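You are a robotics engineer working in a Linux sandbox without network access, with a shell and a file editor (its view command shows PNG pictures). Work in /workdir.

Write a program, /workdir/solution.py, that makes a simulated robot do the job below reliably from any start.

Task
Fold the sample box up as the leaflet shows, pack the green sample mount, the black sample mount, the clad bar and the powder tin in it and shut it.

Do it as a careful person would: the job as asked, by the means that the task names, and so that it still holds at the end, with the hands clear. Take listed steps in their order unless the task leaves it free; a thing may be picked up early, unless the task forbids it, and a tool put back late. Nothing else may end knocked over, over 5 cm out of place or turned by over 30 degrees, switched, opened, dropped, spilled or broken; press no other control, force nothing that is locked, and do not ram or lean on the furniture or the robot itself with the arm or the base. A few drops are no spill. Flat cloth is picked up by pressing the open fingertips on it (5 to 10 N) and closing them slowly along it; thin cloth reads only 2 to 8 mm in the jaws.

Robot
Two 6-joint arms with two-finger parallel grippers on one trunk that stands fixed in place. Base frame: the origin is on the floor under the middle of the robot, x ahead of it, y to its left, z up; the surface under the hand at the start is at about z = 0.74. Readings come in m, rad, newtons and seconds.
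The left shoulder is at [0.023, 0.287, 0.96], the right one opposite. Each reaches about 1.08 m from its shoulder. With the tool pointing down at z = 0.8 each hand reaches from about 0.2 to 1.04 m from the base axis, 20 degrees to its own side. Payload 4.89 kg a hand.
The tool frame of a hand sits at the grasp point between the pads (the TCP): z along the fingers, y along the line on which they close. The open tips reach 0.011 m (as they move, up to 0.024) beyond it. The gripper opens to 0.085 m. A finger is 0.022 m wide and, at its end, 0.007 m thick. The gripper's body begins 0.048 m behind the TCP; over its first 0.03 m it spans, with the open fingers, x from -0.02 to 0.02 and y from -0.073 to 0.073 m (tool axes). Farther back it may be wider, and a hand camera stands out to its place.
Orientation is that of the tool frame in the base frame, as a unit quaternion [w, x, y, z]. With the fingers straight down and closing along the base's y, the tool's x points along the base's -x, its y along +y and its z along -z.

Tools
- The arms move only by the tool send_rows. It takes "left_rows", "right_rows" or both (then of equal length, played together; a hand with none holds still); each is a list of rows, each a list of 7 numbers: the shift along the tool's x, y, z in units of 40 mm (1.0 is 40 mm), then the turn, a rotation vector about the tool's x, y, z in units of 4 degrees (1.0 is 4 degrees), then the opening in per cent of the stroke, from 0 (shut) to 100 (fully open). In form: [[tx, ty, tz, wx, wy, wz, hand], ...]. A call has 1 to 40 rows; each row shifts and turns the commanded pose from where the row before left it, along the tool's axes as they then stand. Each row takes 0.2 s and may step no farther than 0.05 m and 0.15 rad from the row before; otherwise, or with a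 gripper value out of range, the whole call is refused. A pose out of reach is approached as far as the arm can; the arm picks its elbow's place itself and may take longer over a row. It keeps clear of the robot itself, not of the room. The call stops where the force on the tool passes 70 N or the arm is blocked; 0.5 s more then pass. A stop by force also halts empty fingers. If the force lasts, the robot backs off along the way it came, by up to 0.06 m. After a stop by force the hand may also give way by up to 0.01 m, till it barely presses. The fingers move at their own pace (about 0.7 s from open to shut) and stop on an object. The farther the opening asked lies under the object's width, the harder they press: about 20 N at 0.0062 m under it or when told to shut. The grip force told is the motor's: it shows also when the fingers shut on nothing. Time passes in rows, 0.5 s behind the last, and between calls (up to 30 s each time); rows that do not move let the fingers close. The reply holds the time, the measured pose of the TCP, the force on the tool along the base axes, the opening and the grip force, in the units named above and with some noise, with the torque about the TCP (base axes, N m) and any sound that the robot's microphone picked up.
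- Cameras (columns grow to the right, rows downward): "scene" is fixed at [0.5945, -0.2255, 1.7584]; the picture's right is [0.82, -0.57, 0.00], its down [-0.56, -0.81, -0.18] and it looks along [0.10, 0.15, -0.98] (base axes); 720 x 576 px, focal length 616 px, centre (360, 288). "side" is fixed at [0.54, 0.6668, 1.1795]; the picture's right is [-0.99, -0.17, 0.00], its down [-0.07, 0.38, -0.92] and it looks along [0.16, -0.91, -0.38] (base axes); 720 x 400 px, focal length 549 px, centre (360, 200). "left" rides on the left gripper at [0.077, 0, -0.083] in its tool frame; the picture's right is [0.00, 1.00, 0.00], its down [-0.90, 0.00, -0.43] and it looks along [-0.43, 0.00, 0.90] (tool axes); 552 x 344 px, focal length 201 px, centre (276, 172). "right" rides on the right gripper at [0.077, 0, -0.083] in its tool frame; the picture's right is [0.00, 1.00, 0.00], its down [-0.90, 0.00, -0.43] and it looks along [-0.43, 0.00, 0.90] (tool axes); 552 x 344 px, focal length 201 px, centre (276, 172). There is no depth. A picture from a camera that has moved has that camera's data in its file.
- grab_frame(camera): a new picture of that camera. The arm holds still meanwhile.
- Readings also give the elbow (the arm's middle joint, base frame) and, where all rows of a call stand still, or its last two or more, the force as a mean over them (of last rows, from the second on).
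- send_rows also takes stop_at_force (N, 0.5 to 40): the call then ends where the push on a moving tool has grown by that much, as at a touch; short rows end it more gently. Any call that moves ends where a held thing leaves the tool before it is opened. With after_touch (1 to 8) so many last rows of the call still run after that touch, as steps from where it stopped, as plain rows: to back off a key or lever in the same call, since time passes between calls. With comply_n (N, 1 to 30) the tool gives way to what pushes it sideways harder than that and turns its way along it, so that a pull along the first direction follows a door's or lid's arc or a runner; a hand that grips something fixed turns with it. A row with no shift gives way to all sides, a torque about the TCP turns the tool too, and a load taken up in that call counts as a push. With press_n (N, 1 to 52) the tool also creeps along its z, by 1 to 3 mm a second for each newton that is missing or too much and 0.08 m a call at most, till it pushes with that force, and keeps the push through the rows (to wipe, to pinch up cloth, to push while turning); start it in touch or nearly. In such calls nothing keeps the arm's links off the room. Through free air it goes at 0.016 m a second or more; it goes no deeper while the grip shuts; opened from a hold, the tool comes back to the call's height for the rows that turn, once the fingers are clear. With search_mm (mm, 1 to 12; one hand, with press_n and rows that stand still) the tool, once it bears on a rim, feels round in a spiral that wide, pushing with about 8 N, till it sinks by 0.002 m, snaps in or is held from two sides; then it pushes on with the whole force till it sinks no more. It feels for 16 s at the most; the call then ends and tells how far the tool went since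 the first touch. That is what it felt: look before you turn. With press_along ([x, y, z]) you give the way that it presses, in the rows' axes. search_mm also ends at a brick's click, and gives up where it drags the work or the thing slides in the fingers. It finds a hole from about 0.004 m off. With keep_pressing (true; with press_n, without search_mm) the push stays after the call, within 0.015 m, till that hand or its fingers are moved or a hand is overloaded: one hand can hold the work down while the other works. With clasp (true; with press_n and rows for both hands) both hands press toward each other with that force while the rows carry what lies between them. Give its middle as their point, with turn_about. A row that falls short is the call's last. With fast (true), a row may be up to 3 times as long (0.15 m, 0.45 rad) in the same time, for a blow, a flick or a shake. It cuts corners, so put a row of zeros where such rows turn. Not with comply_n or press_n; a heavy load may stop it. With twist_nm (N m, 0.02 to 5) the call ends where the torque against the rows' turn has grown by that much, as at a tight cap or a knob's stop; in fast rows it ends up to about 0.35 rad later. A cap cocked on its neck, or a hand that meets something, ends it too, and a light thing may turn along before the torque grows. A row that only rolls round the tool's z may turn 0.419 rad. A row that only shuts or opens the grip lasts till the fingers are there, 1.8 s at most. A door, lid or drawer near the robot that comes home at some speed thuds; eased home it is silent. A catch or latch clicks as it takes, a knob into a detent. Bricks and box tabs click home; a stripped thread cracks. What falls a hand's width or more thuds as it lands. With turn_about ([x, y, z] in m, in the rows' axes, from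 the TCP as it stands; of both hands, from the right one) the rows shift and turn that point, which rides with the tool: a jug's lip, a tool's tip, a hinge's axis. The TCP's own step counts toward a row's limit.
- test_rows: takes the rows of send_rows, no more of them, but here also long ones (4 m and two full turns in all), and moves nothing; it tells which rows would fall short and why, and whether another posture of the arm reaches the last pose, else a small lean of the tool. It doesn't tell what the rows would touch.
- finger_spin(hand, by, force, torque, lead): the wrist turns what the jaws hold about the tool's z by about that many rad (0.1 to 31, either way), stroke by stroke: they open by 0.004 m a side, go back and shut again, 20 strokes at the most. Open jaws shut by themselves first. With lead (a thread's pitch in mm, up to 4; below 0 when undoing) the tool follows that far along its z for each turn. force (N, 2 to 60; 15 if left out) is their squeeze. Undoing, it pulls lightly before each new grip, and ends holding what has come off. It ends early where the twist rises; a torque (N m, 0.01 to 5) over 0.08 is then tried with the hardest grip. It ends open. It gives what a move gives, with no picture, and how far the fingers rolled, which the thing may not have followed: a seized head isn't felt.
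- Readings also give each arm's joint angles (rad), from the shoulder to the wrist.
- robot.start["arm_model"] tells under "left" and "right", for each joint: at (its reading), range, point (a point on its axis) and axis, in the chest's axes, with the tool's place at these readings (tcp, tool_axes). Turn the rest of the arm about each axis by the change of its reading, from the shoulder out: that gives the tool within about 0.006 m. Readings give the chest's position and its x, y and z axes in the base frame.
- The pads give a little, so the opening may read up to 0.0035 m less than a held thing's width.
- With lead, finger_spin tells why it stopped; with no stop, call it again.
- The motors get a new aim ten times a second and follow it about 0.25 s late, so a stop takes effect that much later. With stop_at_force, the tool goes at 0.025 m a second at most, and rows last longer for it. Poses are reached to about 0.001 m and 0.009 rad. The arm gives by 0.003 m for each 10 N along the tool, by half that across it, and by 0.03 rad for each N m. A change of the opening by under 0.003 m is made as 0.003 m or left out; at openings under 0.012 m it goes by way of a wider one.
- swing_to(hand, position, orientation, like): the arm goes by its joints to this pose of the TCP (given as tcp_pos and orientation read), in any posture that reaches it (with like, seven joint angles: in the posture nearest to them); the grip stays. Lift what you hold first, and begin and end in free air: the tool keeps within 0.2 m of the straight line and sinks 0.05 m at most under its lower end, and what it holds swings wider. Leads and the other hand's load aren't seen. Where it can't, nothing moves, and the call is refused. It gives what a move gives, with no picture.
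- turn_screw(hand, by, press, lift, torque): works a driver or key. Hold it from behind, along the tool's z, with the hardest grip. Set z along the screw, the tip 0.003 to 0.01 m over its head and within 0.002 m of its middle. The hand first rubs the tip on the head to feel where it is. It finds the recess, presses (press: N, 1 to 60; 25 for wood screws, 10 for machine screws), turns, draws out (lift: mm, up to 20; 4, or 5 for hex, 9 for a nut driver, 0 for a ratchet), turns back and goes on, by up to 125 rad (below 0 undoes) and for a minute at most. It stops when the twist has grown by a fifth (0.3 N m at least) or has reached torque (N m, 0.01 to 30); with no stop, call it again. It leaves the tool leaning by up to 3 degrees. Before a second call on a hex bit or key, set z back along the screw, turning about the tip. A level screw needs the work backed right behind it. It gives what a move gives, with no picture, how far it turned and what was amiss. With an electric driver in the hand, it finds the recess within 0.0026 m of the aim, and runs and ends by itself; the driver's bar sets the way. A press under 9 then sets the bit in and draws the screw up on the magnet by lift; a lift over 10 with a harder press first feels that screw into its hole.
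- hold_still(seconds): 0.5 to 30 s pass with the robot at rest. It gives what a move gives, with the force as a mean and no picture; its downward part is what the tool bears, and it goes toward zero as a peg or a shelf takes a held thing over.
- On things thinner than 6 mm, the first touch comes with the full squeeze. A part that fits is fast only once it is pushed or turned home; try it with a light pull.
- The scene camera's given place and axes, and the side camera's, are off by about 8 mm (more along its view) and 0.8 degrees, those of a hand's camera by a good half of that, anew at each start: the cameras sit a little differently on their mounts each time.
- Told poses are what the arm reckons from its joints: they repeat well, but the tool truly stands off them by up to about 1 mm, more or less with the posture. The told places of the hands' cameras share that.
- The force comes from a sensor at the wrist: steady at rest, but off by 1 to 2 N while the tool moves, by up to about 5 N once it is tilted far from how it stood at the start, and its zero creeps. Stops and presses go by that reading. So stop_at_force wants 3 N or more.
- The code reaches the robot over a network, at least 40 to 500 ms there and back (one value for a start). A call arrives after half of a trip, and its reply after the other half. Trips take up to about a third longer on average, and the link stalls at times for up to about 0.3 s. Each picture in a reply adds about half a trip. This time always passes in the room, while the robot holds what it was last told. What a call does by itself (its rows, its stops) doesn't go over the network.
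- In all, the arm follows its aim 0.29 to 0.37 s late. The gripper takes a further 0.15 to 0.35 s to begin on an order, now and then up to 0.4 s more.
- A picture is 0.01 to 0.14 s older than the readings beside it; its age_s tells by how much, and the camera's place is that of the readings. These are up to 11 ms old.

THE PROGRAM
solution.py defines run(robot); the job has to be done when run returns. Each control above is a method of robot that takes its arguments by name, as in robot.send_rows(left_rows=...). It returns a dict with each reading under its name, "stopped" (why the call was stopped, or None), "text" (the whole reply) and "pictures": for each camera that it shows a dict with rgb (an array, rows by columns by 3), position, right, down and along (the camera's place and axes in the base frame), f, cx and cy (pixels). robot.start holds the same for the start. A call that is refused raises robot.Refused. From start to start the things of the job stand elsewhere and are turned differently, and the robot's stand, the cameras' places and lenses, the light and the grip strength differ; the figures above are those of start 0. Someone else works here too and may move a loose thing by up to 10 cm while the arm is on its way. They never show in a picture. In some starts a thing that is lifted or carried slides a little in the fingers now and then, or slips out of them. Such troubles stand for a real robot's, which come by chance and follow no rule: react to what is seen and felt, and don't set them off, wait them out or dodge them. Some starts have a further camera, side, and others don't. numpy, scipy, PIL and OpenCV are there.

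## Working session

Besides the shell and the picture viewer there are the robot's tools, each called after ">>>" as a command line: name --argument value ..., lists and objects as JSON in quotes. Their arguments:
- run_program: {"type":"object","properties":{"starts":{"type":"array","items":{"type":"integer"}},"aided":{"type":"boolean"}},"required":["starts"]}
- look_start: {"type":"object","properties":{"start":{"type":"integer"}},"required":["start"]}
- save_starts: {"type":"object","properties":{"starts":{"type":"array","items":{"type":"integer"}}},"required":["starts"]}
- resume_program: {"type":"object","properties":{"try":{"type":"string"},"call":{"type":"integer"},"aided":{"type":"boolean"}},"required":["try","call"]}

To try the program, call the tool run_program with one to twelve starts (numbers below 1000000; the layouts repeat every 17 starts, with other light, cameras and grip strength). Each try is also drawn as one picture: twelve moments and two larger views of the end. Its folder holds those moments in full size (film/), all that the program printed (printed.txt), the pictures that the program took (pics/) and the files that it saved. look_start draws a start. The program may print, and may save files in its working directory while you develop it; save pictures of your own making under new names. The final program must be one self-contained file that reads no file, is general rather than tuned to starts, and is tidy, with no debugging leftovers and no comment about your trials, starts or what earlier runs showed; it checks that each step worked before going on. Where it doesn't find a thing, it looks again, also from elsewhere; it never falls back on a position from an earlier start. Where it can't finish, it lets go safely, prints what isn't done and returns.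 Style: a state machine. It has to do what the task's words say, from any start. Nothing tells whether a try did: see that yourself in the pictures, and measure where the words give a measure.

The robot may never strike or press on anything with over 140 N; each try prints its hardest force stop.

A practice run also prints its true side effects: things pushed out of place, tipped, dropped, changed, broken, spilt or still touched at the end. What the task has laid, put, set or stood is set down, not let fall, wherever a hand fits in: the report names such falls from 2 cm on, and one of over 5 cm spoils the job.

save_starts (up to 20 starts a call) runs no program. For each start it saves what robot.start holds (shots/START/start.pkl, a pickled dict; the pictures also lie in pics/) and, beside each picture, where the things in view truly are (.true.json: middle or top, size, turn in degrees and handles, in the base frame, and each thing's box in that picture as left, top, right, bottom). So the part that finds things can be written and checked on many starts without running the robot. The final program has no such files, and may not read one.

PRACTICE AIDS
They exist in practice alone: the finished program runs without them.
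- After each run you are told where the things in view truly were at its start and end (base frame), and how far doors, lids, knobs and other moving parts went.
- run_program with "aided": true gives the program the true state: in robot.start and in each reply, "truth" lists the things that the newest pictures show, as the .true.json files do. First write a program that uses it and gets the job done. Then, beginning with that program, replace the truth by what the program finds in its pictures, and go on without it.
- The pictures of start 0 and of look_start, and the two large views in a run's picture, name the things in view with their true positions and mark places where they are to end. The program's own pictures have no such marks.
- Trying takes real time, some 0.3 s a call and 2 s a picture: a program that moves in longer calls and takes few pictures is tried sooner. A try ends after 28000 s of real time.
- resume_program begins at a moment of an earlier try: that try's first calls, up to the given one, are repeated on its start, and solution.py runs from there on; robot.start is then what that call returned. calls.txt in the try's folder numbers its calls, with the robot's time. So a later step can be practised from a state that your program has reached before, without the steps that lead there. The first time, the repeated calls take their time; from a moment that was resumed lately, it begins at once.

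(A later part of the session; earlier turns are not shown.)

```bash
cd /workdir && cat src/50_job*
```

```text
# ---------------------------------------------------------------- the job

REST = {"left": Pose(vec(330, 400, 260), down(180)), "right": Pose(vec(310, -360, 260), down(180))}
Hold = namedtuple("Hold", "hand x y camera lean toward force")
HOLD_FLOOR = {hand: Hold(hand, 35, 45 * s, 90 * s, 12, 90 * s, 48) for hand, s in SIDE.items()}
HOLD_LID = {"left": Hold("left", 150, 40, 90, 15, 135, 48), "right": Hold("right", 150, -35, -90, 12, -90, 48)}
HOLD_FRONT = Hold("left", -30, 35, 135, 20, 150, 30)

# A crease is made by bending a panel as far as `bend`; it then springs back to about `rest`.
Crease = namedtuple("Crease", "hand hold hinge length camera edge bend rest least")
CREASES = {
    "right side": Crease("right", HOLD_FLOOR["left"], (0, -91.5), 39.5, -90, BACK_EDGE, 152, 90, 72),
    "left side": Crease("left", HOLD_FLOOR["right"], (0, 91.5), 39.5, 90, BACK_EDGE, 152, 90, 72),
    "right wing": Crease("right", HOLD_LID["left"], (195, -87), 31.3, -90, BACK_EDGE, 118, 66, 45),
    "left wing": Crease("left", HOLD_LID["right"], (195, 87), 31.3, 90, BACK_EDGE, 118, 66, 45),
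    "flap": Crease("right", HOLD_LID["left"], (258.5, -40), 31.8, 180, CAMERA_EDGE, 160, 95, 78),
}
ROLLED = {"front wall": 53.0, "wall top": 58.0, "inner wall": 28.0}
LOCKED = {"front wall": 89.0, "wall top": 88.0, "inner wall": 93.0}
SHUT = {"back wall": 89.0, "lid": 91.0, "flap": 92.0, "left wing": 88.0, "right wing": 88.0}
SPRUNG = {"lid": 45.0, "back wall": 52.0, "flap": 92.0, "left wing": 66.0, "right wing": 66.0}
RECOVER = ("recover",)


def ears(side):
    return [side + " back ear", side + " front ear"]


def on_lid(back, lid, along, inward):
    """The x and z of a point that lies along the lid and inward of it, in box coordinates."""
    return (76.5 + 39 * cos(back) + along * cos(back + lid) - inward * sin(back + lid),
            1.5 + 39 * sin(back) + along * sin(back + lid) + inward * cos(back + lid))


class Job:
    """The state machine. Each state acts and looks; what is then known decides on the next state."""

    TRIES = {"place": 14, "pack": 7, "find_items": 8, "lock_front": 5}

    def __init__(self, robot):
        self.hands = Hands(robot)
        self.errors = {camera: np.zeros(6) for camera in (*HANDS, "scene")}
        self.box = self.table = self.clutter = self.fixtures = None
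        self.holding = self.carrying = self.unconfirmed = None
        self.folds = dict(FLAT)
        self.guesses = [{}]
        self.items = {}
        self.done = set()
        self.visits = Counter()

    def run(self):
        state = self.next_state()
        while state and self.visits[state] < self.TRIES.get(state[0], 4):
            self.visits[state] += 1
            try:
                getattr(self, state[0])(*state[1:])
                state = self.next_state()
            except (Trouble, self.hands.robot.Refused) as trouble:
                print(f"{' '.join(state)}: {trouble}")
                if state != RECOVER:
                    state, self.visits[RECOVER] = RECOVER, 0
        self.withdraw()
        if state:
            print(f"Gave up at '{' '.join(state)}'. Not done: {', '.join(self.left_to_do())}.")
        else:
            print("The box is folded, packed and shut.")

    def next_state(self):
        if self.table is None:
            return ("survey",)
        if "shut" in self.done:
            return None
        if self.missing():
            return ("find_items",)
        state = self.next_fold() or next((("pack", n) for n in ITEMS if not self.packed(n)), ("shut",))
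        if any(map(self.in_box, ITEMS)):
            return state
        if state[0] != "pack":
            room = self.room_needed()
            for name, place in self.items.items():
                if room.distance(item_points(name, place)).min() < 4 and self.visits["park", name] < 4:
                    return ("park", name)
        return state if self.well_placed(state) else ("place", *state)

    def next_fold(self):
        def creased(name):
            return self.folds[name] >= CREASES[name].least

        if "lock" not in self.done:
            for side in ("right", "left"):
                if not creased(side + " side") and max(self.folds[ear] for ear in ears(side)) < 45:
                    return ("crease", side + " side")
            for side in ("left", "right"):
                if side not in self.done:
                    return ("turn_ears", side)
            return ("lock_front",) if self.folds["wall top"] > 35 else ("roll_front",)
        if self.folds["back wall"] < 25:
            for name in ("right wing", "flap", "left wing"):
                if not creased(name):
                    return ("crease", name)
            return ("raise_back",)
        return None

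    def station(self, state):
        at_edge, near = stations(self.table)
        return near if "lock" in self.done and state[0] not in ("pack", "shut") else at_edge

    def is_flat(self):
        return max(self.folds.values()) < 30

    def well_placed(self, state):
        """Whether the box is near enough its station. Only the flat blank can be turned."""
        goal = self.station(state)
        off = vec(self.box.x - goal.x, self.box.y - goal.y, wrap(self.box.yaw - goal.yaw) * self.is_flat())
        strict = self.is_flat() and self.visits[("place", *state)] < 10
        return (np.abs(off) < ((10, 20, 6) if strict else (15, 32, 10))).all()

    def room_needed(self):
        works = stations(self.table)
        return room_needed(self.box, self.folds, strokes(self.box, works[0]), works)

    def missing(self):
        return [name for name in ITEMS if name not in self.items]

    def in_box(self, name):
        return "lock" in self.done and name in self.items \
            and (np.abs(self.box.from_table(self.items[name].origin)[:2]) < (74, 90)).all()

    def packed(self, name):
        return name in self.done and self.in_box(name)

    def left_to_do(self):
        folding = ["folding the box"] if self.table is None or self.next_fold() else []
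        return folding + [f"packing the {name}" for name in ITEMS if not self.packed(name)] + ["shutting the box"]

    # ------------------------------------------------------------ looking

    def view(self, camera):
        picture = self.hands.picture(camera)
        return View(camera, picture, self.errors[camera], np.vstack([self.hands.balls(hand) for hand in HANDS]))

    def expect(self, folds, *mishaps):
        """Notes what the next moves should make of these folds, and what else they might."""
        self.guesses = [folds, *mishaps, {name: self.folds[name] for name in folds}]
        self.folds.update(folds)

    def look(self, *hands):
        """Finds the box near its last place, and measures the folds that may have changed."""
        views = [self.view(camera) for camera in (*hands, "scene")]
        fit = self.measure(views, self.box)
        if fit.match < 0.55:
            fit = max(fit, self.measure(views, self.box_in(views[-1])), key=lambda f: f.match)
        if fit.match < 0.5 or fit.doubt > 1.0:
            raise Trouble("the box is not as expected")
        self.box_moved(fit.place)
        self.folds = fit.folds
        self.guesses = [{name: fit.folds[name] for name in ("back wall", "lid") if fit.folds[name] > 25}]
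        return views[-1]

    def box_in(self, scene):
        """Where the scene shows the box, which may have been pushed or moved."""
        place = search_box(scene, self.folds, self.box, 150, self.box.yaw + np.arange(-60, 61, 3))
        return fit_box([scene], place or self.box, self.folds).place

    def measure(self, views, place):
        """The best fit that comes of the guesses; a good one ends the search."""
        fits = []
        for guess in self.guesses:
            folds = {**self.folds, **guess}
            for name in guess:
                folds[name] = scan_fold(views, place, folds, name)
            fits.append(fit_box(views, place, folds, list(guess)))
            if fits[-1].match > 0.66:
                break
        return max(fits, key=lambda fit: fit.match)

    def box_moved(self, place):
        for name in list(filter(self.in_box, ITEMS)):
            x, y, _ = place.to_table(self.box.from_table(self.items[name].origin))
            self.items[name] = Place(x, y, self.items[name].yaw + place.yaw - self.box.yaw)
        self.box = place

    def look_for_items(self, view, names):
        """Searches the view for these items, wherever nothing else is known to stand."""
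        front, wall, line = self.table
        spots = table_grid(4, 0, (front, front + 500), (wall, min(line + 250, 450))).reshape(-1, 3)
        if self.fixtures:
            spots = spots[self.fixtures.distance(spots) > 8]
        for name, place in self.items.items():
            if name not in names:
                spots = spots[np.linalg.norm(spots - place.origin, axis=1) > 28]
        found = ItemFinder(view, self.box, self.folds).search(names, spots)
        self.items.update(found)
        self.done -= set(found)
        return not self.missing()

    def map_table(self, scene):
        """Checks where the items are, looks for those that have gone, and maps what else stands about."""
        finder, lost = ItemFinder(scene, self.box, self.folds), self.missing()
        for name, place in list(self.items.items()):
            found = finder.near(name, place)
            if found and not self.packed(name):
                self.items[name] = found
            elif not found and finder.shows(name, place):
                lost.append(name)
                if not self.packed(name):
                    del self.items[name]
        if lost:
            self.look_for_items(scene, lost)
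        self.clutter = find_clutter(scene, self.table, self.box, self.folds, self.items)
        if self.fixtures is None and not self.missing():
            self.fixtures = self.clutter

    def survey(self):
        """Finds the flat blank, learns from it how the cameras sit, and maps the table."""
        self.hands.travel(240, **REST)
        scene = self.view("scene")
        place = search_box(scene, FLAT)
        if place is None:
            place = self.search_with_hands(lambda view: search_box(view, FLAT))
        self.box = fit_box([scene], place, FLAT).place
        middle = Place(*self.box.to_table((60, 0, 0))[:2], (self.box.yaw + 90) % 180 - 90 + 10 * self.visits["survey",] - 10)
        spots = {"right": [((-40, -40, 130), down(-90, 8, 180)), ((-110, 0, 140), down(180, 5))],
                 "left": [((-70, 60, 140), down(90, 15, 135)), ((-130, 10, 140), down(180, 15, 135))]}
        views = [scene]
        for hand in spots:
            for point, axes in spots[hand]:
                self.hands.travel(130, **{hand: tip_pose(middle, point, axes)})
                views.append(self.view(hand))
            self.hands.travel(180, **{hand: REST[hand]})
        places = [search_box(view, FLAT, self.box, 80, self.box.yaw + np.arange(-4, 5, 2)) for view in views]
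        if None in places:
            raise Trouble("a camera does not show the blank")
        box, errors, sound = calibrate(views, places)
        if not sound:
            raise Trouble("the cameras do not agree on the blank")
        self.box, self.errors = box, errors
        scene = self.view("scene")
        self.table = find_table(scene, box)
        if self.table is None:
            raise Trouble("the table's edges are not in sight")
        self.map_table(scene)

    def search_with_hands(self, find):
        """Looks over the table with the hands' cameras until `find` finds something."""
        front = self.table.front if self.table else 480
        for hand, spots in (("left", [(60, 60), (60, -120)]), ("right", [(60, -380), (220, -380), (60, -220)])):
            for x, y in spots:
                self.hands.travel(200, **{hand: tip_pose(TABLE, (front + x, y, 200), down(180, 10))})
                found = find(self.view(hand))
                if found:
                    break
            self.hands.travel(200, **{hand: REST[hand]})
            if found:
                return found
        raise Trouble("nothing found")

    def overview(self):
        self.let_go(to_rest=True)
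        self.map_table(self.look())

    def find_items(self):
        self.overview()
        if self.missing():
            self.search_with_hands(lambda view: self.look_for_items(view, self.missing()))
            self.clutter = find_clutter(self.view("scene"), self.table, self.box, self.folds, self.items)

    # ------------------------------------------------------------ holding and moving the box

    def at(self, point, axes, opening=0.0, edge=(0, 0, 0), step=40.0):
        return tip_pose(self.box, point, axes, opening, edge)._replace(step=step)

    def headroom(self):
        """A height at which fingertips pass over the box."""
        return max(70.0, folded_rims(self.box, self.folds)[0][:, 2].max() + 20)

    def let_go(self, to_rest=False):
        """Takes both hands off the box, each to its own side."""
        self.holding = None
        height = max(self.headroom(), 175 * to_rest)
        x, y, _ = self.box.to_table(PIVOT)
        aside = {hand: tip_pose(TABLE, (min(x, 680), max(y + 200 * s, self.table.wall + 210), height + 20), down(180))
                 for hand, s in SIDE.items()}
        self.hands.travel(height, **(REST if to_rest else aside))

    def hold(self, hold):
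        """Pins the box to the table with one hand's shut fingers."""
        if self.holding == hold:
            return
        self.let_go()
        axes = down(hold.camera, hold.lean, hold.toward)
        self.hands.travel(self.headroom(), **{hold.hand: self.at((hold.x, hold.y, 60), axes)})
        self.look(*HANDS)
        self.hands.move(hold.hand, self.at((hold.x, hold.y, 60), axes))
        self.hands.lower(**{hold.hand: self.at((hold.x, hold.y, 9), axes)})
        self.hands.press(hold.hand, hold.force)
        self.hands.press(hold.hand, hold.force, self.hands.force(hold.hand) * (0.4, 0.4, 0))
        if self.hands.force(hold.hand)[2] < 0.7 * hold.force or self.hands.tip(hold.hand)[2] > 10:
            raise Trouble("the box is not pinned down")
        self.holding = hold

    def place(self, *next_state):
        """One stroke that slides the box toward its station: with two hands while it is flat."""
        goal = strokes(self.box, self.station(next_state))[0]
        self.let_go()
        if self.is_flat():
            halfway = between(self.box, goal, 2)[0].yaw
            fingers = {hand: (PIVOT + heading(90 * s - halfway) * 105, down(90 * s - halfway, 15, 145 * s - halfway))
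                       for hand, s in SIDE.items()}
        else:
            fingers = {"left": (vec(20, 0, 0), down(120, 15))}
        self.hands.travel(self.headroom(), **{
            hand: self.at(point + 60 * Z, axes) for hand, (point, axes) in fingers.items()})
        self.look(*fingers)
        self.hands.move_both({hand: [self.at(point + z * Z, axes) for z in (60, 40)]
< truncated lines 317-456 >
...    """Pinches the inner wall toward the front wall, lifting it until its tabs scrape past the floor."""
        hands, at = self.hands, self.straddle

        def follow(*tips):
            for outer, inner in tips:
                hands.insist({"right": [at(outer, inner)]})

        hands.move("right", at((-125, 80), (-70, 112), 40), at((-112, 28), (-57, 64), 15))
        follow(((-95, 28), (-44, 66)), ((-78, 28), (-36, 64)), ((-78, 28), (-50, 59)), ((-78, 28), (-49, 46)),
               ((-78, 28), (-47, 37)))
        for _ in range(4):
            follow(((-79, 27), (-46, 29)), ((-79, 20), (-50, 21)), ((-79, 16), (-55, 16)), ((-78, 14), (-60, 14)))
            hands.insist({"right": [at((-73.1, 14), (-73, 14))] * 5})
            for _ in range(9):
                if hands.opening("right") < 10.5:
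                    return
                hands.shift("right", 1.5 * Z)
            hands.grip("right", 30)
        raise Trouble("the inner wall does not come round")

    def lock_front(self):
        """Folds the inner wall down and pushes its tabs into the floor's slots until both click."""
        hands, at = self.hands, self.straddle
        self.hold(HOLD_FLOOR["left"])
        self.hover("right", at((-125, 80), (-70, 112), 40))
        if self.folds["front wall"] > 75:
            hands.move("right", at((-88, 70), (-58, 70), 40))
        else:
            hands.clicks = 0
            self.expect(ROLLED)
            self.swing_inner_wall()
            hands.grip("right", 30)
        self.expect(LOCKED)
        hands.move("right", at((-88, 13), (-58, 13), 10))
        hands.take_aim("right", loaded=False)
        hands.insist({"right": [at((-73.1, 13), (-73, 13))] * 6})
        while hands.clicks < 2 and hands.force("right")[2] < 34 and hands.aim["right"].point[2] > 18:
            hands.shift("right", -1.5 * Z)
        hands.grip("right", 30)
        hands.move("right", at((-88, 70), (-58, 70), 15))
        hands.move("right", *[self.at((-72, 0, 70), down(-90))] * 3, self.at((-72, 0, 48), down(-90), step=10))
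        hands.press("right", 25)
        hands.move("right", self.at((-72, 0, 70), down(-90), step=10))
        if hands.clicks >= 2:
            self.expect({"front wall": LOCKED["front wall"]})
        self.hover("right", self.at((-40, -20, 90), down(-90)))
        if self.folds["front wall"] > 78 and (hands.clicks >= 2 or self.visits["lock_front",] >= 4):
            self.done.add("lock")

    def raise_back(self):
        """Lifts the lid by its right wing until the back wall stands, and creases it there."""
        hands = self.hands

        def at(angle, opening=0.0, inward=20.5, step=8.0):
            x, z = on_lid(angle, 0, 65, inward)
            return self.at((x, -94 if opening else -88, z), down(180, 30 - 0.85 * angle, 0), opening, (0, 0, -10), step)

        self.hold(HOLD_FRONT)
        start = self.folds["back wall"]
        self.hover("right", at(start, 38, 90, 40))
        self.expect({"back wall": 50.0})
        hands.move("right", at(start, 38, 50, 20), at(start, 38, step=10), at(start))
        hands.grip("right", 0)
        if not 1.2 < hands.opening("right") < 6:
            raise Trouble("the wing is not between the fingers")
        if hands.move("right", *[at(angle) for angle in np.linspace(start, 93, 9)]):
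            raise Trouble("the wing slipped from the fingers")
        hands.wait(7)
        hands.insist({"right": [at(angle) for angle in (85, 75, 65, 50)]})
        hands.insist({"right": [at(50, 38)] * 4})
        hands.move("right", at(50, 38, 80, 15))
        self.let_go()
        self.look(*HANDS)

    # ------------------------------------------------------------ moving the items

    def ground(self, place):
        """The height at which an item stands there: on the card or on the table."""
        lying = [outline for outline in folded_outlines(self.box, self.folds) if outline[:, 2].max() < 8]
        return CARD * any(inside(outline, place.origin) for outline in lying)

    def surroundings(self, name):
        others = {other: place for other, place in self.items.items() if other != name}
        return Surroundings(self.hands.arms, self.table, self.clutter, self.box, self.folds, others)

    def parking_spot(self, name):
        """The nearest spot of bare table that is out of the way and easy for a hand to get at."""
        front, wall, line = self.table
        spots = table_grid(8, 0, (front + 45, min(front + 450, 860)), (wall + 185, min(line, 150) + 120)).reshape(-1, 3)
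        room = np.minimum(self.room_needed().distance(spots) - ITEMS[name].length / 2 + 35, self.clutter.distance(spots) - 15)
        for other, place in self.items.items():
            if other != name:
                room = np.minimum(room, np.linalg.norm(spots - place.origin, axis=1) - 35)
        far = np.linalg.norm(spots - self.items[name].origin, axis=1)
        return spots[np.argmin(far + 30 * np.maximum(50 - room, 0))]

    def park(self, name):
        """Sets an item down where it is out of the way."""
        self.overview()
        if name not in self.items:
            return
        place, spot = self.items[name], self.parking_spot(name)
        goal = Place(spot[0], spot[1], place.yaw)
        grasp = self.surroundings(name).choose([
            (grasp, grasp.hand, [grasp_pose(grasp, spot, lift, 18) for spot in (place, goal) for lift in (0, 75)],
             grasp_cost(grasp, place, self.box)) for grasp in grasps(name, (0, 12, -12, 24, -24, 34, -34))])
        if grasp is None:
            raise Trouble("no way to take hold of the " + name)
        self.carry(name, grasp, [goal])

    def slot(self, name):
        """The item's own place in the box or, if that is taken, the nearest free one."""
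        item = ITEMS[name]
        spots = table_grid(2, 0, (-64 + item.width / 2, 69 - item.width / 2),
                           (-76 + item.length / 2, 77 - item.length / 2)).reshape(-1, 3)
        cost = np.linalg.norm(spots[:, :2] - item.slot, axis=1)
        rim = spots[:, None] + item_rim(item, 90)[0]
        for other, place in self.items.items():
            if other != name and self.in_box(other):
                taken = self.box.from_table(item_points(other, place)[:24])
                gap = np.linalg.norm(rim[:, :, None] - taken, axis=3).min((1, 2))
                cost += 100 * np.maximum(6 - gap, 0)
        return self.box.to_table(spots[np.argmin(cost)])

    def pack(self, name):
        """Sets an item down on the box's floor."""
        self.overview()
        if name not in self.items or self.packed(name):
            return
        place, (x, y, _), options = self.items[name], self.slot(name), []
        gate = self.box.to_table((-10, np.copysign(205, self.box.from_table(place.origin)[1]), 0))
        gate, foot = (place.origin, CARD) if self.in_box(name) else (gate, 0.0)
        is_round = ITEMS[name].length == ITEMS[name].width
        for grasp in grasps(name, [0]):
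            for yaw in np.array((180, 90, 270)) - grasp.camera if is_round else (90, 270):
                way = [Place(gate[0], gate[1], place.yaw), Place(gate[0], gate[1], self.box.yaw + yaw),
                       Place(x, y, self.box.yaw + yaw)]
                poses = [grasp_pose(grasp, place, lift, 18) for lift in (foot, 75)] + [grasp_pose(grasp, way[-1], CARD, 9)]
                poses += [grasp_pose(grasp, spot, CARRY_HEIGHT) for spot in between(place, way[0], 2)]
                twist = abs(wrap(way[-1].yaw - place.yaw))
                options.append(((grasp, way), grasp.hand, poses, grasp_cost(grasp, place, self.box) + twist / 40))
        choice = self.surroundings(name).choose(options)
        if self.in_box(name) and (choice is None or self.visits["pack", name] > 4):
            self.done.add(name)
        elif choice is None:
            self.park(name)
        else:
            self.carry(name, *choice)

    def carry(self, name, grasp, way):
        """Takes the item, carries it low by way of these places, and sets it down by touch."""
        hands, hand, planned = self.hands, grasp.hand, self.items[name]
        hands.travel(175, **{hand: grasp_pose(grasp, planned, 75, 18)})
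        place = ItemFinder(self.view(hand), self.box, self.folds).near(name, planned)
        if place is None and not (self.unconfirmed and np.linalg.norm(self.unconfirmed.origin - planned.origin) < 5):
            self.unconfirmed = planned
            return
        place = place or planned
        is_round = ITEMS[name].length == ITEMS[name].width
        place = place._replace(yaw=planned.yaw + (not is_round) * ((place.yaw - planned.yaw + 90) % 180 - 90))
        hands.take_aim(hand, loaded=False)
        hands.move(hand, grasp_pose(grasp, place, 35, 18)._replace(step=20))
        hands.lower(**{hand: grasp_pose(grasp, place, self.ground(place), 18)})
        hands.grip(hand, grasp.width - 10, 5)
        if not -5 < hands.opening(hand) - grasp.width < 3:
            raise Trouble(f"the {name} is not between the fingers")
        self.carrying = (hand, grasp_pose(grasp, place, self.ground(place), -10), grasp.width)
        poses = [grasp_pose(grasp, spot, CARRY_HEIGHT, -10)._replace(step=20) for spot in [place] + way]
        if hands.move(hand, *poses) or hands.opening(hand) < grasp.width - 6:
            self.carrying = None
            del self.items[name]
            raise Trouble(f"the {name} slipped out of the fingers")
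        self.set_down(grasp_pose(grasp, way[-1], self.ground(way[-1]), -10))
        self.items[name] = way[-1]
        if self.in_box(name):
            self.done.add(name)
        hands.shift(hand, 60 * Z, 20)

    def set_down(self, pose):
        """Lowers the held item until it stands, and opens the fingers."""
        hand, _, width = self.carrying
        if self.hands.move(hand, raised(pose, 14)._replace(step=5), stop_at_force=5) == "touch":
            raise Trouble("the item came down on something")
        self.hands.feel(hand, -18 * Z, 3.5)
        self.hands.grip(hand, width + 9)
        self.carrying = None

    # ------------------------------------------------------------ shutting

    def on_lid_corner(self, back, lid, along, tilt, y, over=0.0, lean=30.0, opening=44.0, step=8.0):
        """The right hand with one finger on the lid and the other, if open, beside the right wing."""
        axes = turn(Y, tilt) @ down(180, lean, -90)
        x, z = on_lid(back, lid, along, -CARD / 2)
        edge = (11 * np.clip((180 - back - lid - tilt) / 5, -1, 1), opening / 2, 0)
        return self.at(vec(x, y, z) + over * axes[:, 2], axes, opening, edge, step)

    def at_left_wing(self, lid, y, step):
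        x, z = on_lid(90, lid, 112, 22)
        return self.at((x, y, z), turn(Y, 0.7 * (90 - lid)) @ down(90, 25), 0, BACK_EDGE, step)

    def shut(self):
        """Brings the lid over, steers the wings inside the sides and the flap inside the front."""
        hands, corner, wing = self.hands, self.on_lid_corner, self.at_left_wing

        def front(x, z, step=40.0):
            return self.at((x, 45, z), down(180, 20), 0, BACK_EDGE, step)

        self.overview()
        if not all(map(self.packed, ITEMS)):
            return
        self.let_go()
        self.look(*HANDS)
        hands.travel(self.headroom(), left=front(-71, 52), right=self.at((250, -90, 160), down(180, 30, -90), 44))
        hands.press("left", 12)
        self.expect(SHUT, SPRUNG)
        hands.move("right", self.at((250, -80, 130), down(180, 30, -90), 44), corner(38, 0, 141, 10, -65, 22, step=20))
        hands.insist({"right": [corner(*angles, -65, over) for *angles, over in (
            (50, 0, 141, 12, 22), (65, 0, 141, 15, 22), (80, 0, 130, 25, 0), (90, 5, 125, 35, 0),
            (90, 20, 120, 45, 0), (90, 35, 115, 45, 0), (90, 44, 112, 44, 0))]})
        hands.wait(5)
        hands.shift("left", self.box.axes @ (-10, 10, 25))
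        hands.take_aim("left", loaded=False)
        hands.move("left", self.at((-80, 135, 110), down(120, 20)), wing(42, 115, 40), wing(42, 103, 4))
        hands.insist({"left": [wing(42, 83, 4)], "right": [corner(90, 44, 112, 44, -45, step=4)]})
        for lid in (52, 58, 65, 72):
            hands.insist({"left": [wing(lid - 2, 83, 5)], "right": [corner(90, lid, 112, 90 - lid, -45, step=5)]})
        hands.insist({"left": [wing(70, 110, 5)], "right": [corner(90, 72, 112, 18, -45, lean=0, step=5)]})
        hands.move_both({"left": [self.at((-60, 125, 90), down(130, 20)), self.at((-110, 60, 75), down(180, 20)), front(-80, 51)],
                         "right": [corner(90, 72, 112, 18, -45, lean=0, opening=0)]})
        hands.move("left", front(-64, 51, 3))
        hands.move("right", corner(90, 80, 112, 10, -45, lean=0, opening=0, step=3))
        hands.move("left", front(-90, 56, 8))
        last = [corner(90, lid, 112, max(0, 90 - lid), -45, lean=0, opening=0, step=4) for lid in (85, 90, 93)]
        hands.move("right", *last, stop_at_force=15)
        hands.wait(7)
        hands.shift("right", 12 * Z, 4)
        self.let_go()
        self.look(*HANDS)
        if self.folds["back wall"] + self.folds["lid"] > 176 and min(self.folds[name] for name in SHUT) > 45:
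            self.done.add("shut")

    # ------------------------------------------------------------ when something goes wrong

    def free_hands(self):
        """Puts back what a hand carries, and lifts both hands off whatever they touch."""
        hands = self.hands
        if self.carrying:
            hand, origin, _ = self.carrying
            hands.take_aim(hand)
            hands.move(hand, hands.aim[hand]._replace(point=vec(*hands.aim[hand].point[:2], origin.point[2] + CARRY_HEIGHT)),
                       raised(origin, CARRY_HEIGHT)._replace(step=20))
            self.set_down(origin)
        for hand in HANDS:
            hands.take_aim(hand)
            if hands.opening(hand) > 1.2:
                hands.grip(hand, min(hands.opening(hand) + 14, STROKE))
            hands.insist({hand: slow(6, raised(hands.aim[hand], max(0, 60 - hands.tip(hand)[2])))})
        self.holding = None

    def recover(self):
        """Takes the hands away and finds out afresh how the box and the items lie."""
        self.free_hands()
        self.hands.travel(200, **REST)
        if self.table is None:
            return
        scene = self.view("scene")
        self.box_moved(self.box_in(scene))
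        self.let_go()
        if self.visits[RECOVER] > 1:
            free = SHUT if "lock" in self.done else ["left side", "right side", *ears("left"), *ears("right"), *ROLLED]
            self.guesses.append({name: self.folds[name] for name in free})
        self.look(*HANDS)
        self.map_table(scene)

    def withdraw(self):
        try:
            self.free_hands()
            self.hands.travel(200, **REST)
        except (Trouble, self.hands.robot.Refused) as trouble:
            print(f"The hands could not be taken all the way back: {trouble}")


def run(robot):
    Job(robot).run()
```

```bash
cd /workdir && sed -n 285,430p src/50_job.py
```

```text
        self.hands.travel(height, **(REST if to_rest else aside))

    def hold(self, hold):
        """Pins the box to the table with one hand's shut fingers."""
        if self.holding == hold:
            return
        self.let_go()
        axes = down(hold.camera, hold.lean, hold.toward)
        self.hands.travel(self.headroom(), **{hold.hand: self.at((hold.x, hold.y, 60), axes)})
        self.look(*HANDS)
        self.hands.move(hold.hand, self.at((hold.x, hold.y, 60), axes))
        self.hands.lower(**{hold.hand: self.at((hold.x, hold.y, 9), axes)})
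        self.hands.press(hold.hand, hold.force)
        self.hands.press(hold.hand, hold.force, self.hands.force(hold.hand) * (0.4, 0.4, 0))
        if self.hands.force(hold.hand)[2] < 0.7 * hold.force or self.hands.tip(hold.hand)[2] > 10:
            raise Trouble("the box is not pinned down")
        self.holding = hold

    def place(self, *next_state):
        """One stroke that slides the box toward its station: with two hands while it is flat."""
        goal = strokes(self.box, self.station(next_state))[0]
        self.let_go()
        if self.is_flat():
            halfway = between(self.box, goal, 2)[0].yaw
            fingers = {hand: (PIVOT + heading(90 * s - halfway) * 105, down(90 * s - halfway, 15, 145 * s - halfway))
                       for hand, s in SIDE.items()}
        else:
            fingers = {"left": (vec(20, 0, 0), down(120, 15))}
        self.hands.travel(self.headroom(), **{
            hand: self.at(point + 60 * Z, axes) for hand, (point, axes) in fingers.items()})
        self.look(*fingers)
        self.hands.move_both({hand: [self.at(point + z * Z, axes) for z in (60, 40)]
                              for hand, (point, axes) in fingers.items()})
        self.hands.lower(**{hand: self.at(point + 11 * Z, axes) for hand, (point, axes) in fingers.items()})
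        for hand in fingers:
            if not self.hands.feel(hand, -12 * Z):
                raise Trouble("no card under the finger")
        way = between(self.box, goal, 16)
        self.hands.move_both({hand: [carried(raised(self.hands.aim[hand], -9), self.box, place)._replace(step=8)
                                     for place in [self.box] + way] for hand in fingers})
        self.box_moved(way[12])
        self.hands.move_both({hand: slow(4, raised(self.hands.aim[hand], 16)) for hand in fingers})
        self.let_go()
        self.box_moved(self.box_in(self.view("scene")))
        self.look(*HANDS)

    # ------------------------------------------------------------ folding

    def hover(self, hand, pose):
        """Brings the hand over its work and looks at the box from there."""
        self.hands.travel(self.headroom(), **{hand: pose})
        before = self.box
        self.look(*HANDS)
        if np.linalg.norm(self.box.origin - before.origin) > 12 or abs(wrap(self.box.yaw - before.yaw)) > 8:
            raise Trouble("the box has moved")
        self.hands.take_aim(hand, loaded=False)

    def feel_edge(self, hand, edge, way, expected):
        """Feels inward for a cut edge of the card; tells how far outside `expected` it lies."""
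        off = 6.0
        for _ in range(3):
            touched = self.hands.feel(hand, -(off + 6) * self.box.axes @ way)
            off = (self.box.from_table(self.hands.tip(hand, edge)) - expected) @ way
            if off < 2.5:
                break
        if touched and abs(off) < 3.5:
            return off
        raise Trouble("the card's edge is not where it was seen")

    def crease(self, name):
        """Lifts a panel by its edge, gets under it, and bends it over far enough to stay up."""
        crease, hands = CREASES[name], self.hands
        hand, length, way = crease.hand, crease.length, PANELS[name].way
        hinge, axes, grip, before = vec(*crease.hinge, 0), down(crease.camera), length - 7, self.folds[name]

        def at(out, z, step):
            return self.at(hinge + way * out + Z * z, axes, 0, crease.edge, step)

        def arc(angles, radius, step):
            return [at(radius * cos(a) + 1.3 * sin(a), 1.5 + radius * sin(a) - 1.3 * cos(a), step) for a in angles]

        self.hold(crease.hold)
        self.hover(hand, at(length + 6, 60, 40))
        self.expect({name: crease.rest, **{ear: -19.0 for ear in PANELS if PANELS[ear].parent == name}})
        hands.move(hand, at(length + 6, 40, 20))
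        hands.lower(**{hand: at(length + 6, 6, 5)})
        if not hands.feel(hand, -10 * Z) or abs(hands.tip(hand)[2]) > 2.8:
            raise Trouble("no bare table beside the " + name)
        hinge[2] = hands.tip(hand)[2]
        hands.move(hand, at(length + 6, 4, 5))
        hands.take_aim(hand, loaded=False)
        hands.move(hand, at(length + 6, 1.1 if before < 12 else 0.3, 3))
        if before < 12:
            hinge += way * self.feel_edge(hand, crease.edge, way, hinge + way * length)
            hands.move(hand, at(length, 0.3, 3), at(grip, 0.2, 3), *arc((8, 16, 24, 32, 40), grip, 3),
                       at(length + 4, 0.6 * length, 10), at(length + 4, 5, 10), at(length + 3, 0.3, 4))
        hands.move(hand, at(grip + 2, 0.3, 3), *arc((10, 20, 30, 45, 60, 75, 90), grip, 3))
        if hands.tip(hand)[2] < grip - 5:
            raise Trouble("the finger is caught under the " + name)
        bend = min(crease.bend + 8 * (self.visits["crease", name] - 1) * (before > 40), 172)
        if bend < 135:
            hands.move(hand, *arc(np.linspace(90, bend, 4), grip, 3))
            hands.wait(7)
            hands.move(hand, *arc([95], grip, 8), at(length, grip, 8), at(length, 60, 20))
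        else:
            height = 1.5 + length * sin(bend) - 1.5 * cos(bend)
            hands.move(hand, *arc([110], grip, 5), *arc([125], grip + 1, 5), *arc([138], grip + 3, 5),
                       at(-length - 1, height + 1, 3), at(-length - 1, height - 2, 3))
            hands.wait(3)
            hands.shift(hand, Z * np.clip(1.3 * (hinge[2] + height - hands.tip(hand)[2]), -5, 5))
            hands.wait(4)
            hands.move(hand, at(6 - length, length + 8, 8), at(6 - length, 65, 20))
        self.hover(hand, at(length - 10, 70, 40))

    def turn_ears(self, hand):
        """Swings the two ears of one side in across the box, then sets the side upright again."""
        s, hands = SIDE[hand], self.hands
        axes, side, before = down(90 * s), hand + " side", dict(self.folds)

        def at(end, angle, gap=0.0, z=20.0, step=10.0):
            along, across = vec(end * cos(angle), -s * sin(angle), 0), vec(end * sin(angle), s * cos(angle), 0)
            off = CARD / 2 + gap + 7 * abs(across[0]) + 11 * abs(across[1])
            return self.at(vec(73 * end, 91.5 * s, z) + 33 * along + off * across, axes, step=step)

        self.hold(HOLD_FLOOR[OTHER[hand]])
        self.hover(hand, self.at((0, 120 * s, 70), axes))
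        self.expect(dict.fromkeys([side, *ears(hand)], 90.0))
        for ear, end in zip(ears(hand), (1, -1)):
            if before[ear] < 68:
                start = np.clip(before[ear] - 26, -60, -35) if before[ear] < 40 else before[ear] - 30
                hands.move(hand, at(end, start, 12, 65, 40))
                hands.lower(**{hand: at(end, start, 12)})
                hands.move(hand, *[at(end, angle) for angle in np.linspace(start + 5, 157, 14)])
                hands.wait(5)
                hands.move(hand, *[at(end, angle, step=15) for angle in (130, 100, 70)], at(end, 70, z=65, step=20))
        hands.move(hand, *[self.at((0, y * s, z), axes, 0, BACK_EDGE, step) for y, z, step in (
            (107.5, 65, 40), (107.5, 30, 15), (89.3, 31.5, 4), (107.5, 30, 10), (107.5, 65, 20))])
        self.hover(hand, self.at((0, 110 * s, 80), axes))
        if min(self.folds[name] for name in [side, *ears(hand)]) >= 68:
            self.done.add(hand)

    def roll_front(self):
        """Lifts the front strip, which overhangs the table, and rolls it over the ears."""
        hands, axes, hinge = self.hands, down(180), vec(-76.5, 0, 0)

        def at(x, z, step):
```

```bash
cd /workdir && cat src/40_robot.py src/45_plans.py
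```

```text
# ---------------------------------------------------------------- the robot

HANDS = ("left", "right")
OTHER = {"left": "right", "right": "left"}
SIDE = {"left": 1, "right": -1}
STROKE = 85.3
CAMERA_EDGE, BACK_EDGE = (11, 0, 0), (-11, 0, 0)
Pose = namedtuple("Pose", "point axes opening step", defaults=(0.0, 40.0))
TABLE = Place(0, 0, 0)


class Trouble(Exception):
    """A step did not go as it should."""


def tip_length(opening):
    """How far the fingertips reach beyond the TCP."""
    return float(np.sqrt(57.5 ** 2 - (opening / 2 - 5.7) ** 2) - 33)


def down(camera, lean=0.0, toward=None):
    """Tool axes with the fingers down, the camera on this heading and the wrist leaning."""
    x = heading(camera)
    return turn(np.cross(Z, heading(camera if toward is None else toward)), lean) \
        @ np.stack([x, np.cross(-Z, x), -Z], 1)


def tip_pose(place, point, axes, opening=0.0, edge=(0, 0, 0)):
    """The pose that brings the fingertips (or one edge of them) to a point, in a place's axes."""
    axes = place.axes @ axes
    return Pose(place.to_table(point) - axes @ (vec(*edge) + Z * tip_length(opening)), axes, opening)


def raised(pose, by):
    return pose._replace(point=pose.point + Z * by)


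def slow(step, *poses):
    return [pose._replace(step=step) for pose in poses]


def gripper_balls(pose):
    """Balls (x, y, z, radius) that roughly fill the gripper and its camera."""
    tip, half = tip_length(pose.opening), pose.opening / 2
    balls = [(77, 0, -90, 24), (0, 0, -85, 36), (0, 0, -115, 40), (0, 0, -155, 40)]
    for s in (1, -1):
        balls += [(x, s * (half + 3.5), tip - z, 6.5) for x in (5, -5) for z in (6, 15)]
        balls += [(0, s * (half + 5), tip - 28, 13)]
        balls += [(0, s * ((half + 11) * (1 - t) + (46 + half / 5) * t), (tip - 44) * (1 - t) - 62 * t, 18)
                  for t in (0, 0.33, 0.67, 1)]
    balls = np.array(balls)
    return np.c_[pose.point + balls[:, :3] @ pose.axes.T, balls[:, 3]]


class Arm:
    """The kinematics of one arm, to tell what it reaches and where its links then are."""

    JOINTS = [0, 1, 3, 4, 5, 6]

    def __init__(self, start, hand):
        model = start["arm_model"][hand]
        chest = from_base(start["chest position"])
        self.zero, self.limits, points, self.ways = (
            np.array(model[key])[self.JOINTS] for key in ("at", "range", "point", "axis"))
        self.points = chest + 1000 * points
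        self.tool = Pose(chest + 1000 * np.array(model["tcp"]),
                         Rotation.from_matrix(np.array(model["tool_axes"]).T).as_matrix())

    def chain(self, angles):
        """The tool's place and axes at these joint angles, and each joint's place and axis."""
        axes, shift, points, ways = np.eye(3), np.zeros(3), [], []
        for point, way, angle in zip(self.points, self.ways, np.degrees(angles - self.zero)):
            points.append(axes @ point + shift)
            ways.append(axes @ way)
            joint = turn(ways[-1], angle)
            axes, shift = joint @ axes, joint @ (shift - points[-1]) + points[-1]
        return axes @ self.tool.point + shift, axes @ self.tool.axes, np.array(points), np.array(ways)

    def solve(self, pose):
        """Joint angles for the pose with the elbow well bent, or None."""
        angles = self.zero
        for _ in range(30):
            point, axes, points, ways = self.chain(angles)
            miss = np.r_[pose.point - point, 300 * Rotation.from_matrix(pose.axes @ axes.T).as_rotvec()]
            if np.abs(miss).max() < 0.5:
                return angles if angles[2] > 0.3 else None
            slopes = np.vstack([np.cross(ways, point - points).T, 300 * ways.T])
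            change = slopes.T @ np.linalg.solve(slopes @ slopes.T + 10 * np.eye(6), miss)
            angles = np.clip(angles + change / max(1, np.abs(change).max() / 0.4),
                             self.limits[:, 0] + 0.1, self.limits[:, 1] - 0.1)
        return None

    def within_reach(self, pose):
        """The pose, drawn back toward the shoulder as far as it takes to reach it."""
        back = unit((self.points[0] - pose.point) * (1, 1, 0))
        drawn = (pose._replace(point=pose.point + back * by) for by in range(0, 160, 20))
        return next((near for near in drawn if self.solve(near) is not None), pose)

    def balls(self, angles):
        """Balls that roughly fill the links."""
        point, axes, joints, _ = self.chain(angles)
        across, wrist = unit(joints[1] - joints[0]), point - 242 * axes[:, 2]
        links = [(joints[1], joints[2] + 131 * across, 58), (joints[2] + 131 * across, joints[2], 58),
                 (joints[2], joints[3], 44), (joints[3] - 15 * across, joints[4], 42),
                 (joints[4] + 30 * unit(joints[4] - wrist), wrist, 42),
                 (wrist - 25 * axes[:, 2], point - 170 * axes[:, 2], 42)]
        return np.array([(*(a + (b - a) * t), radius) for a, b, radius in links
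                         for t in np.linspace(0, 1, int(np.linalg.norm(b - a) / 35) + 2)])


class Hands:
    """Moves the two hands through poses given in table coordinates."""

    GIVE = vec(0.2, 0.2, 0.4)  # mm per newton along the tool's axes

    def __init__(self, robot):
        self.robot = robot
        self.reply = robot.start
        self.arms = {hand: Arm(robot.start, hand) for hand in HANDS}
        self.aim = {hand: self.measured(hand) for hand in HANDS}
        self.clicks = 0

    def measured(self, hand):
        w, *xyz = self.reply[hand + "_orientation"]
        return Pose(from_base(self.reply[hand + "_tcp_pos"]), Rotation.from_quat([*xyz, w]).as_matrix(),
                    min(self.opening(hand), STROKE))

    def opening(self, hand):
        return max(0.0, 1000 * self.reply[hand + "_opening"])

    def force(self, hand):
        return np.array(self.reply[hand + "_contact_force"])

    def tip(self, hand, edge=(0, 0, 0)):
        pose = self.measured(hand)
        return pose.point + pose.axes @ (vec(*edge) + Z * tip_length(pose.opening))

    def balls(self, hand):
        angles = np.array(self.reply[hand + "_joint angles"])[Arm.JOINTS]
        return np.vstack([self.arms[hand].balls(angles), gripper_balls(self.measured(hand))])

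    def take_aim(self, hand, loaded=True):
        """Reckons the arm's aim anew from where the tool is and what pushes it."""
        point, axes, *_ = self.measured(hand)
        if loaded:
            point = point - axes @ (self.GIVE * (axes.T @ self.force(hand)))
        self.aim[hand] = Pose(point, axes, self.aim[hand].opening)

    def listen(self, reply):
        self.clicks += sum(line.count("click") for line in reply["text"].split("\n") if "heard" in line)
        return reply

    def picture(self, camera):
        return self.listen(self.robot.grab_frame(camera=camera))["pictures"][camera]

    def wait(self, seconds):
        self.reply = self.listen(self.robot.hold_still(seconds=seconds))

    def row_poses(self, ways):
        """Cuts the ways into rows; hands that move together keep step from pose to pose."""
        now, rows = {hand: self.aim[hand] for hand in ways}, []
        for k in range(max(map(len, ways.values()))):
            goal = {hand: way[min(k, len(way) - 1)] for hand, way in ways.items()}
            twist = {h: Rotation.from_matrix(now[h].axes.T @ goal[h].axes).as_rotvec() for h in ways}
            count = int(np.ceil(max(max(np.linalg.norm(goal[h].point - now[h].point) / goal[h].step,
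                                        np.linalg.norm(twist[h]) / 0.13, 1) for h in ways) - 1e-6))
            for t in np.arange(1, count + 1) / count:
                rows.append({h: Pose(now[h].point + t * (goal[h].point - now[h].point),
                                     now[h].axes @ Rotation.from_rotvec(t * twist[h]).as_matrix(),
                                     now[h].opening + t * (goal[h].opening - now[h].opening))
                             for h in ways})
            now = goal
        return rows

    def row(self, hand, pose):
        last, self.aim[hand] = self.aim[hand], pose
        twist = Rotation.from_matrix(last.axes.T @ pose.axes).as_rotvec()
        return [*map(float, last.axes.T @ (pose.point - last.point) / 40),
                *map(float, np.degrees(twist) / 4), float(np.clip(100 * pose.opening / STROKE, 0, 100))]

    def move_both(self, ways, **options):
        """Plays the ways. Tells "touch" or "loss" (of a held thing) if that ended the move."""
        rows = self.row_poses(ways)
        for first in range(0, len(rows), 40):
            steps = {hand + "_rows": [self.row(hand, row[hand]) for row in rows[first:first + 40]] for hand in ways}
            self.reply = self.listen(self.robot.send_rows(**steps, **options))
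            stop = self.reply["stopped"]
            meant = {hand: self.aim[hand].point for hand in ways}
            if stop or "press_n" in options:
                for hand in ways:
                    self.take_aim(hand)
            if stop and "left the tool" in stop:
                return "loss"
            if stop and "changed" in stop and "stop_at_force" in options:
                return "touch"
            if stop:
                raise Trouble(stop)
            for hand in ways:
                if "press_n" not in options and np.linalg.norm(self.measured(hand).point - meant[hand]) > 35:
                    self.take_aim(hand)
                    raise Trouble(f"the {hand} hand fell short")
        return None

    def move(self, hand, *poses, **options):
        return self.move_both({hand: poses}, **options)

    def insist(self, ways):
        """Moves on where the card only slid along open fingers."""
        for _ in range(4):
            if self.move_both(ways) is None:
                return

    def shift(self, hand, by, step=40.0, **options):
        pose = self.aim[hand]
        return self.move(hand, pose._replace(point=pose.point + by, step=step), **options)

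    def feel(self, hand, by, force=4.0):
        """Moves gently until something is touched; tells whether it was."""
        return self.shift(hand, by, 3.0, stop_at_force=force) == "touch"

    def lower(self, **goals):
        """Brings the hands down gently through what should be free air."""
        if self.move_both({hand: slow(5, goal) for hand, goal in goals.items()}, stop_at_force=7):
            raise Trouble("the fingers came down on something")

    def grip(self, hand, opening, rows=4):
        self.insist({hand: [self.aim[hand]._replace(opening=opening)] * rows})

    def press(self, hand, force, shift=(0, 0, 0)):
        """Presses straight down, and keeps pressing until the hand is moved."""
        pose = self.aim[hand]
        self.move(hand, *[pose._replace(point=pose.point + shift)] * 6, press_n=force, keep_pressing=True,
                  press_along=[float(v) for v in pose.axes.T @ -Z])

    def travel_way(self, hand, goal, height):
        """Up, across with the fingertips at least this high, and down to the goal."""
        start, end = (self.arms[hand].within_reach(raised(pose, max(0, height + 6 - gripper_balls(pose)[4:, 2].min())))
                      for pose in (self.aim[hand]._replace(step=40.0), goal._replace(step=40.0)))
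        middle = Pose((start.point + end.point) / 2, down(180), end.opening)
        if Rotation.from_matrix(start.axes.T @ end.axes).magnitude() > 2.0:
            return [start, middle, end, goal]
        return [start, end, end, goal]

    def travel(self, height, **goals):
        self.move_both({hand: self.travel_way(hand, goal, height) for hand, goal in goals.items()})
        for hand in goals:
            if np.linalg.norm(self.measured(hand).point - self.aim[hand].point) > 2.5:
                self.take_aim(hand, loaded=False)
                self.move(hand, goals[hand])


# ---------------------------------------------------------------- planning

PIVOT = vec(30, 0, 0)
WORK_SPACE = np.array([(-200, -165, 0), (325, -165, 0), (325, 165, 0), (-200, 165, 0)], float)
CARRY_HEIGHT = 49.0
Grasp = namedtuple("Grasp", "hand width camera lean")


def stations(table):
    """Where the box is worked on: with its front over the table's edge, and with its lid in reach."""
    x, y = np.clip(600, table.front + 100, table.front + 125), min(-150, table.line - 170)
    return Place(x, y, 5), Place(min(x, 600), y, 5)


def between(start, end, count):
    """Places that take the blank from one place to another, turning it about its pivot."""
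    a, b = start.to_table(PIVOT), end.to_table(PIVOT)
    return [about_pivot(a + t * (b - a), start.yaw + t * wrap(end.yaw - start.yaw))
            for t in np.arange(1, count + 1) / count]


def about_pivot(point, yaw):
    return Place(*(point - turn(Z, yaw) @ PIVOT)[:2], wrap(yaw))


def strokes(start, goal):
    """The places between strokes. A wide turn is made on the spot, with the lid going round the right."""
    twist = (goal.yaw - start.yaw + 150) % 360 - 150
    if abs(twist) <= 45:
        return [goal]
    spot, count = goal.to_table(PIVOT) - 25 * Y, int(np.ceil(abs(twist) / 55))
    there = int(np.linalg.norm(start.to_table(PIVOT) - spot) < 50)
    return [about_pivot(spot, start.yaw + twist * k / count) for k in range(there, count)] + [goal]


def room_needed(box, folds, goals, works):
    """The part of the table that the blank sweeps on its way and that the fingers need round it."""
    places = [box]
    for goal in goals:
        places += between(places[-1], goal, 12)
    return Area.within([outline for place in places for outline in folded_outlines(place, folds)]
                       + [place.to_table(WORK_SPACE) for place in works])


def carried(pose, start, end):
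    """The pose, moved along with something that goes from one place to another."""
    return pose._replace(point=end.to_table(start.from_table(pose.point)),
                         axes=end.axes @ start.axes.T @ pose.axes)


def grasp_pose(grasp, place, lift=0.0, spread=0.0):
    """The hand at an item, the lowest edge of its fingertips just over the item's foot."""
    axes = down(grasp.camera, grasp.lean)
    pose = tip_pose(place, Z * (3.5 + 11 * abs(sin(grasp.lean)) + lift), axes, grasp.width)
    return pose._replace(opening=min(grasp.width + spread, STROKE))


def grasps(name, leans):
    """Ways to take an item; the camera's heading counts from the item's own."""
    item = ITEMS[name]
    if item.length == item.width:
        ways = [(item.width, camera) for camera in range(0, 360, 15)]
    else:
        ways = [(item.width, 0), (item.width, 180), (item.length, 90), (item.length, 270)]
    return [Grasp(hand, width, camera, lean) for hand in HANDS for width, camera in ways for lean in leans]


class Surroundings:
    """What a hand has to keep clear of while it moves one item."""

    def __init__(self, arms, table, clutter, box, folds, others):
        self.arms, self.table, self.clutter = arms, table, clutter
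        rims = folded_rims(box, folds)[0]
        self.points = np.vstack([rims[rims[:, 2] > 5], [(0, 0, -500)]]
                                + [item_points(name, place) for name, place in others.items()])

    def hand_room(self, pose):
        """The gripper's least distance from anything. Clutter, its height unknown, counts less higher up."""
        balls = gripper_balls(pose)
        middles, radii = balls[:, :3], balls[:, 3]
        things = np.linalg.norm(middles[:, None] - self.points, axis=2).min(1)
        clutter = self.clutter.distance(middles) + 0.6 * np.maximum(middles[:, 2] - radii - 25, 0)
        return (np.minimum(things, clutter) - radii).min()

    def arm_fits(self, hand, pose):
        """Whether the arm reaches the pose without winding up its wrist or nearing the wall."""
        angles = self.arms[hand].solve(pose) if abs(wrap(bearing(pose.axes[:, 0]))) > 55 else None
        if angles is None:
            return False
        balls = np.vstack([self.arms[hand].balls(angles), gripper_balls(pose)])
        return (balls[:, 1] - balls[:, 3]).min() > self.table.wall + 15

    def choose(self, options, least=1.0):
        """Of (choice, hand, poses, cost), the roomiest and cheapest choice that the arm can do."""
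        rooms = [min(self.hand_room(pose) for pose in poses) for _, _, poses, _ in options]
        for k in np.argsort([cost - min(room, 20) for (*_, cost), room in zip(options, rooms)]):
            choice, hand, poses, _ = options[k]
            if rooms[k] > least and all(self.arm_fits(hand, pose) for pose in poses):
                return choice
        return None


def grasp_cost(grasp, place, box):
    """Upright grasps across the narrow way, by the hand on that side, come first."""
    across = SIDE[grasp.hand] * (place.y - box.y) < -60
    return abs(grasp.lean) / 4 + grasp.width / 10 + 25 * across \
        + abs(wrap(place.yaw + grasp.camera - 180)) / 40
```

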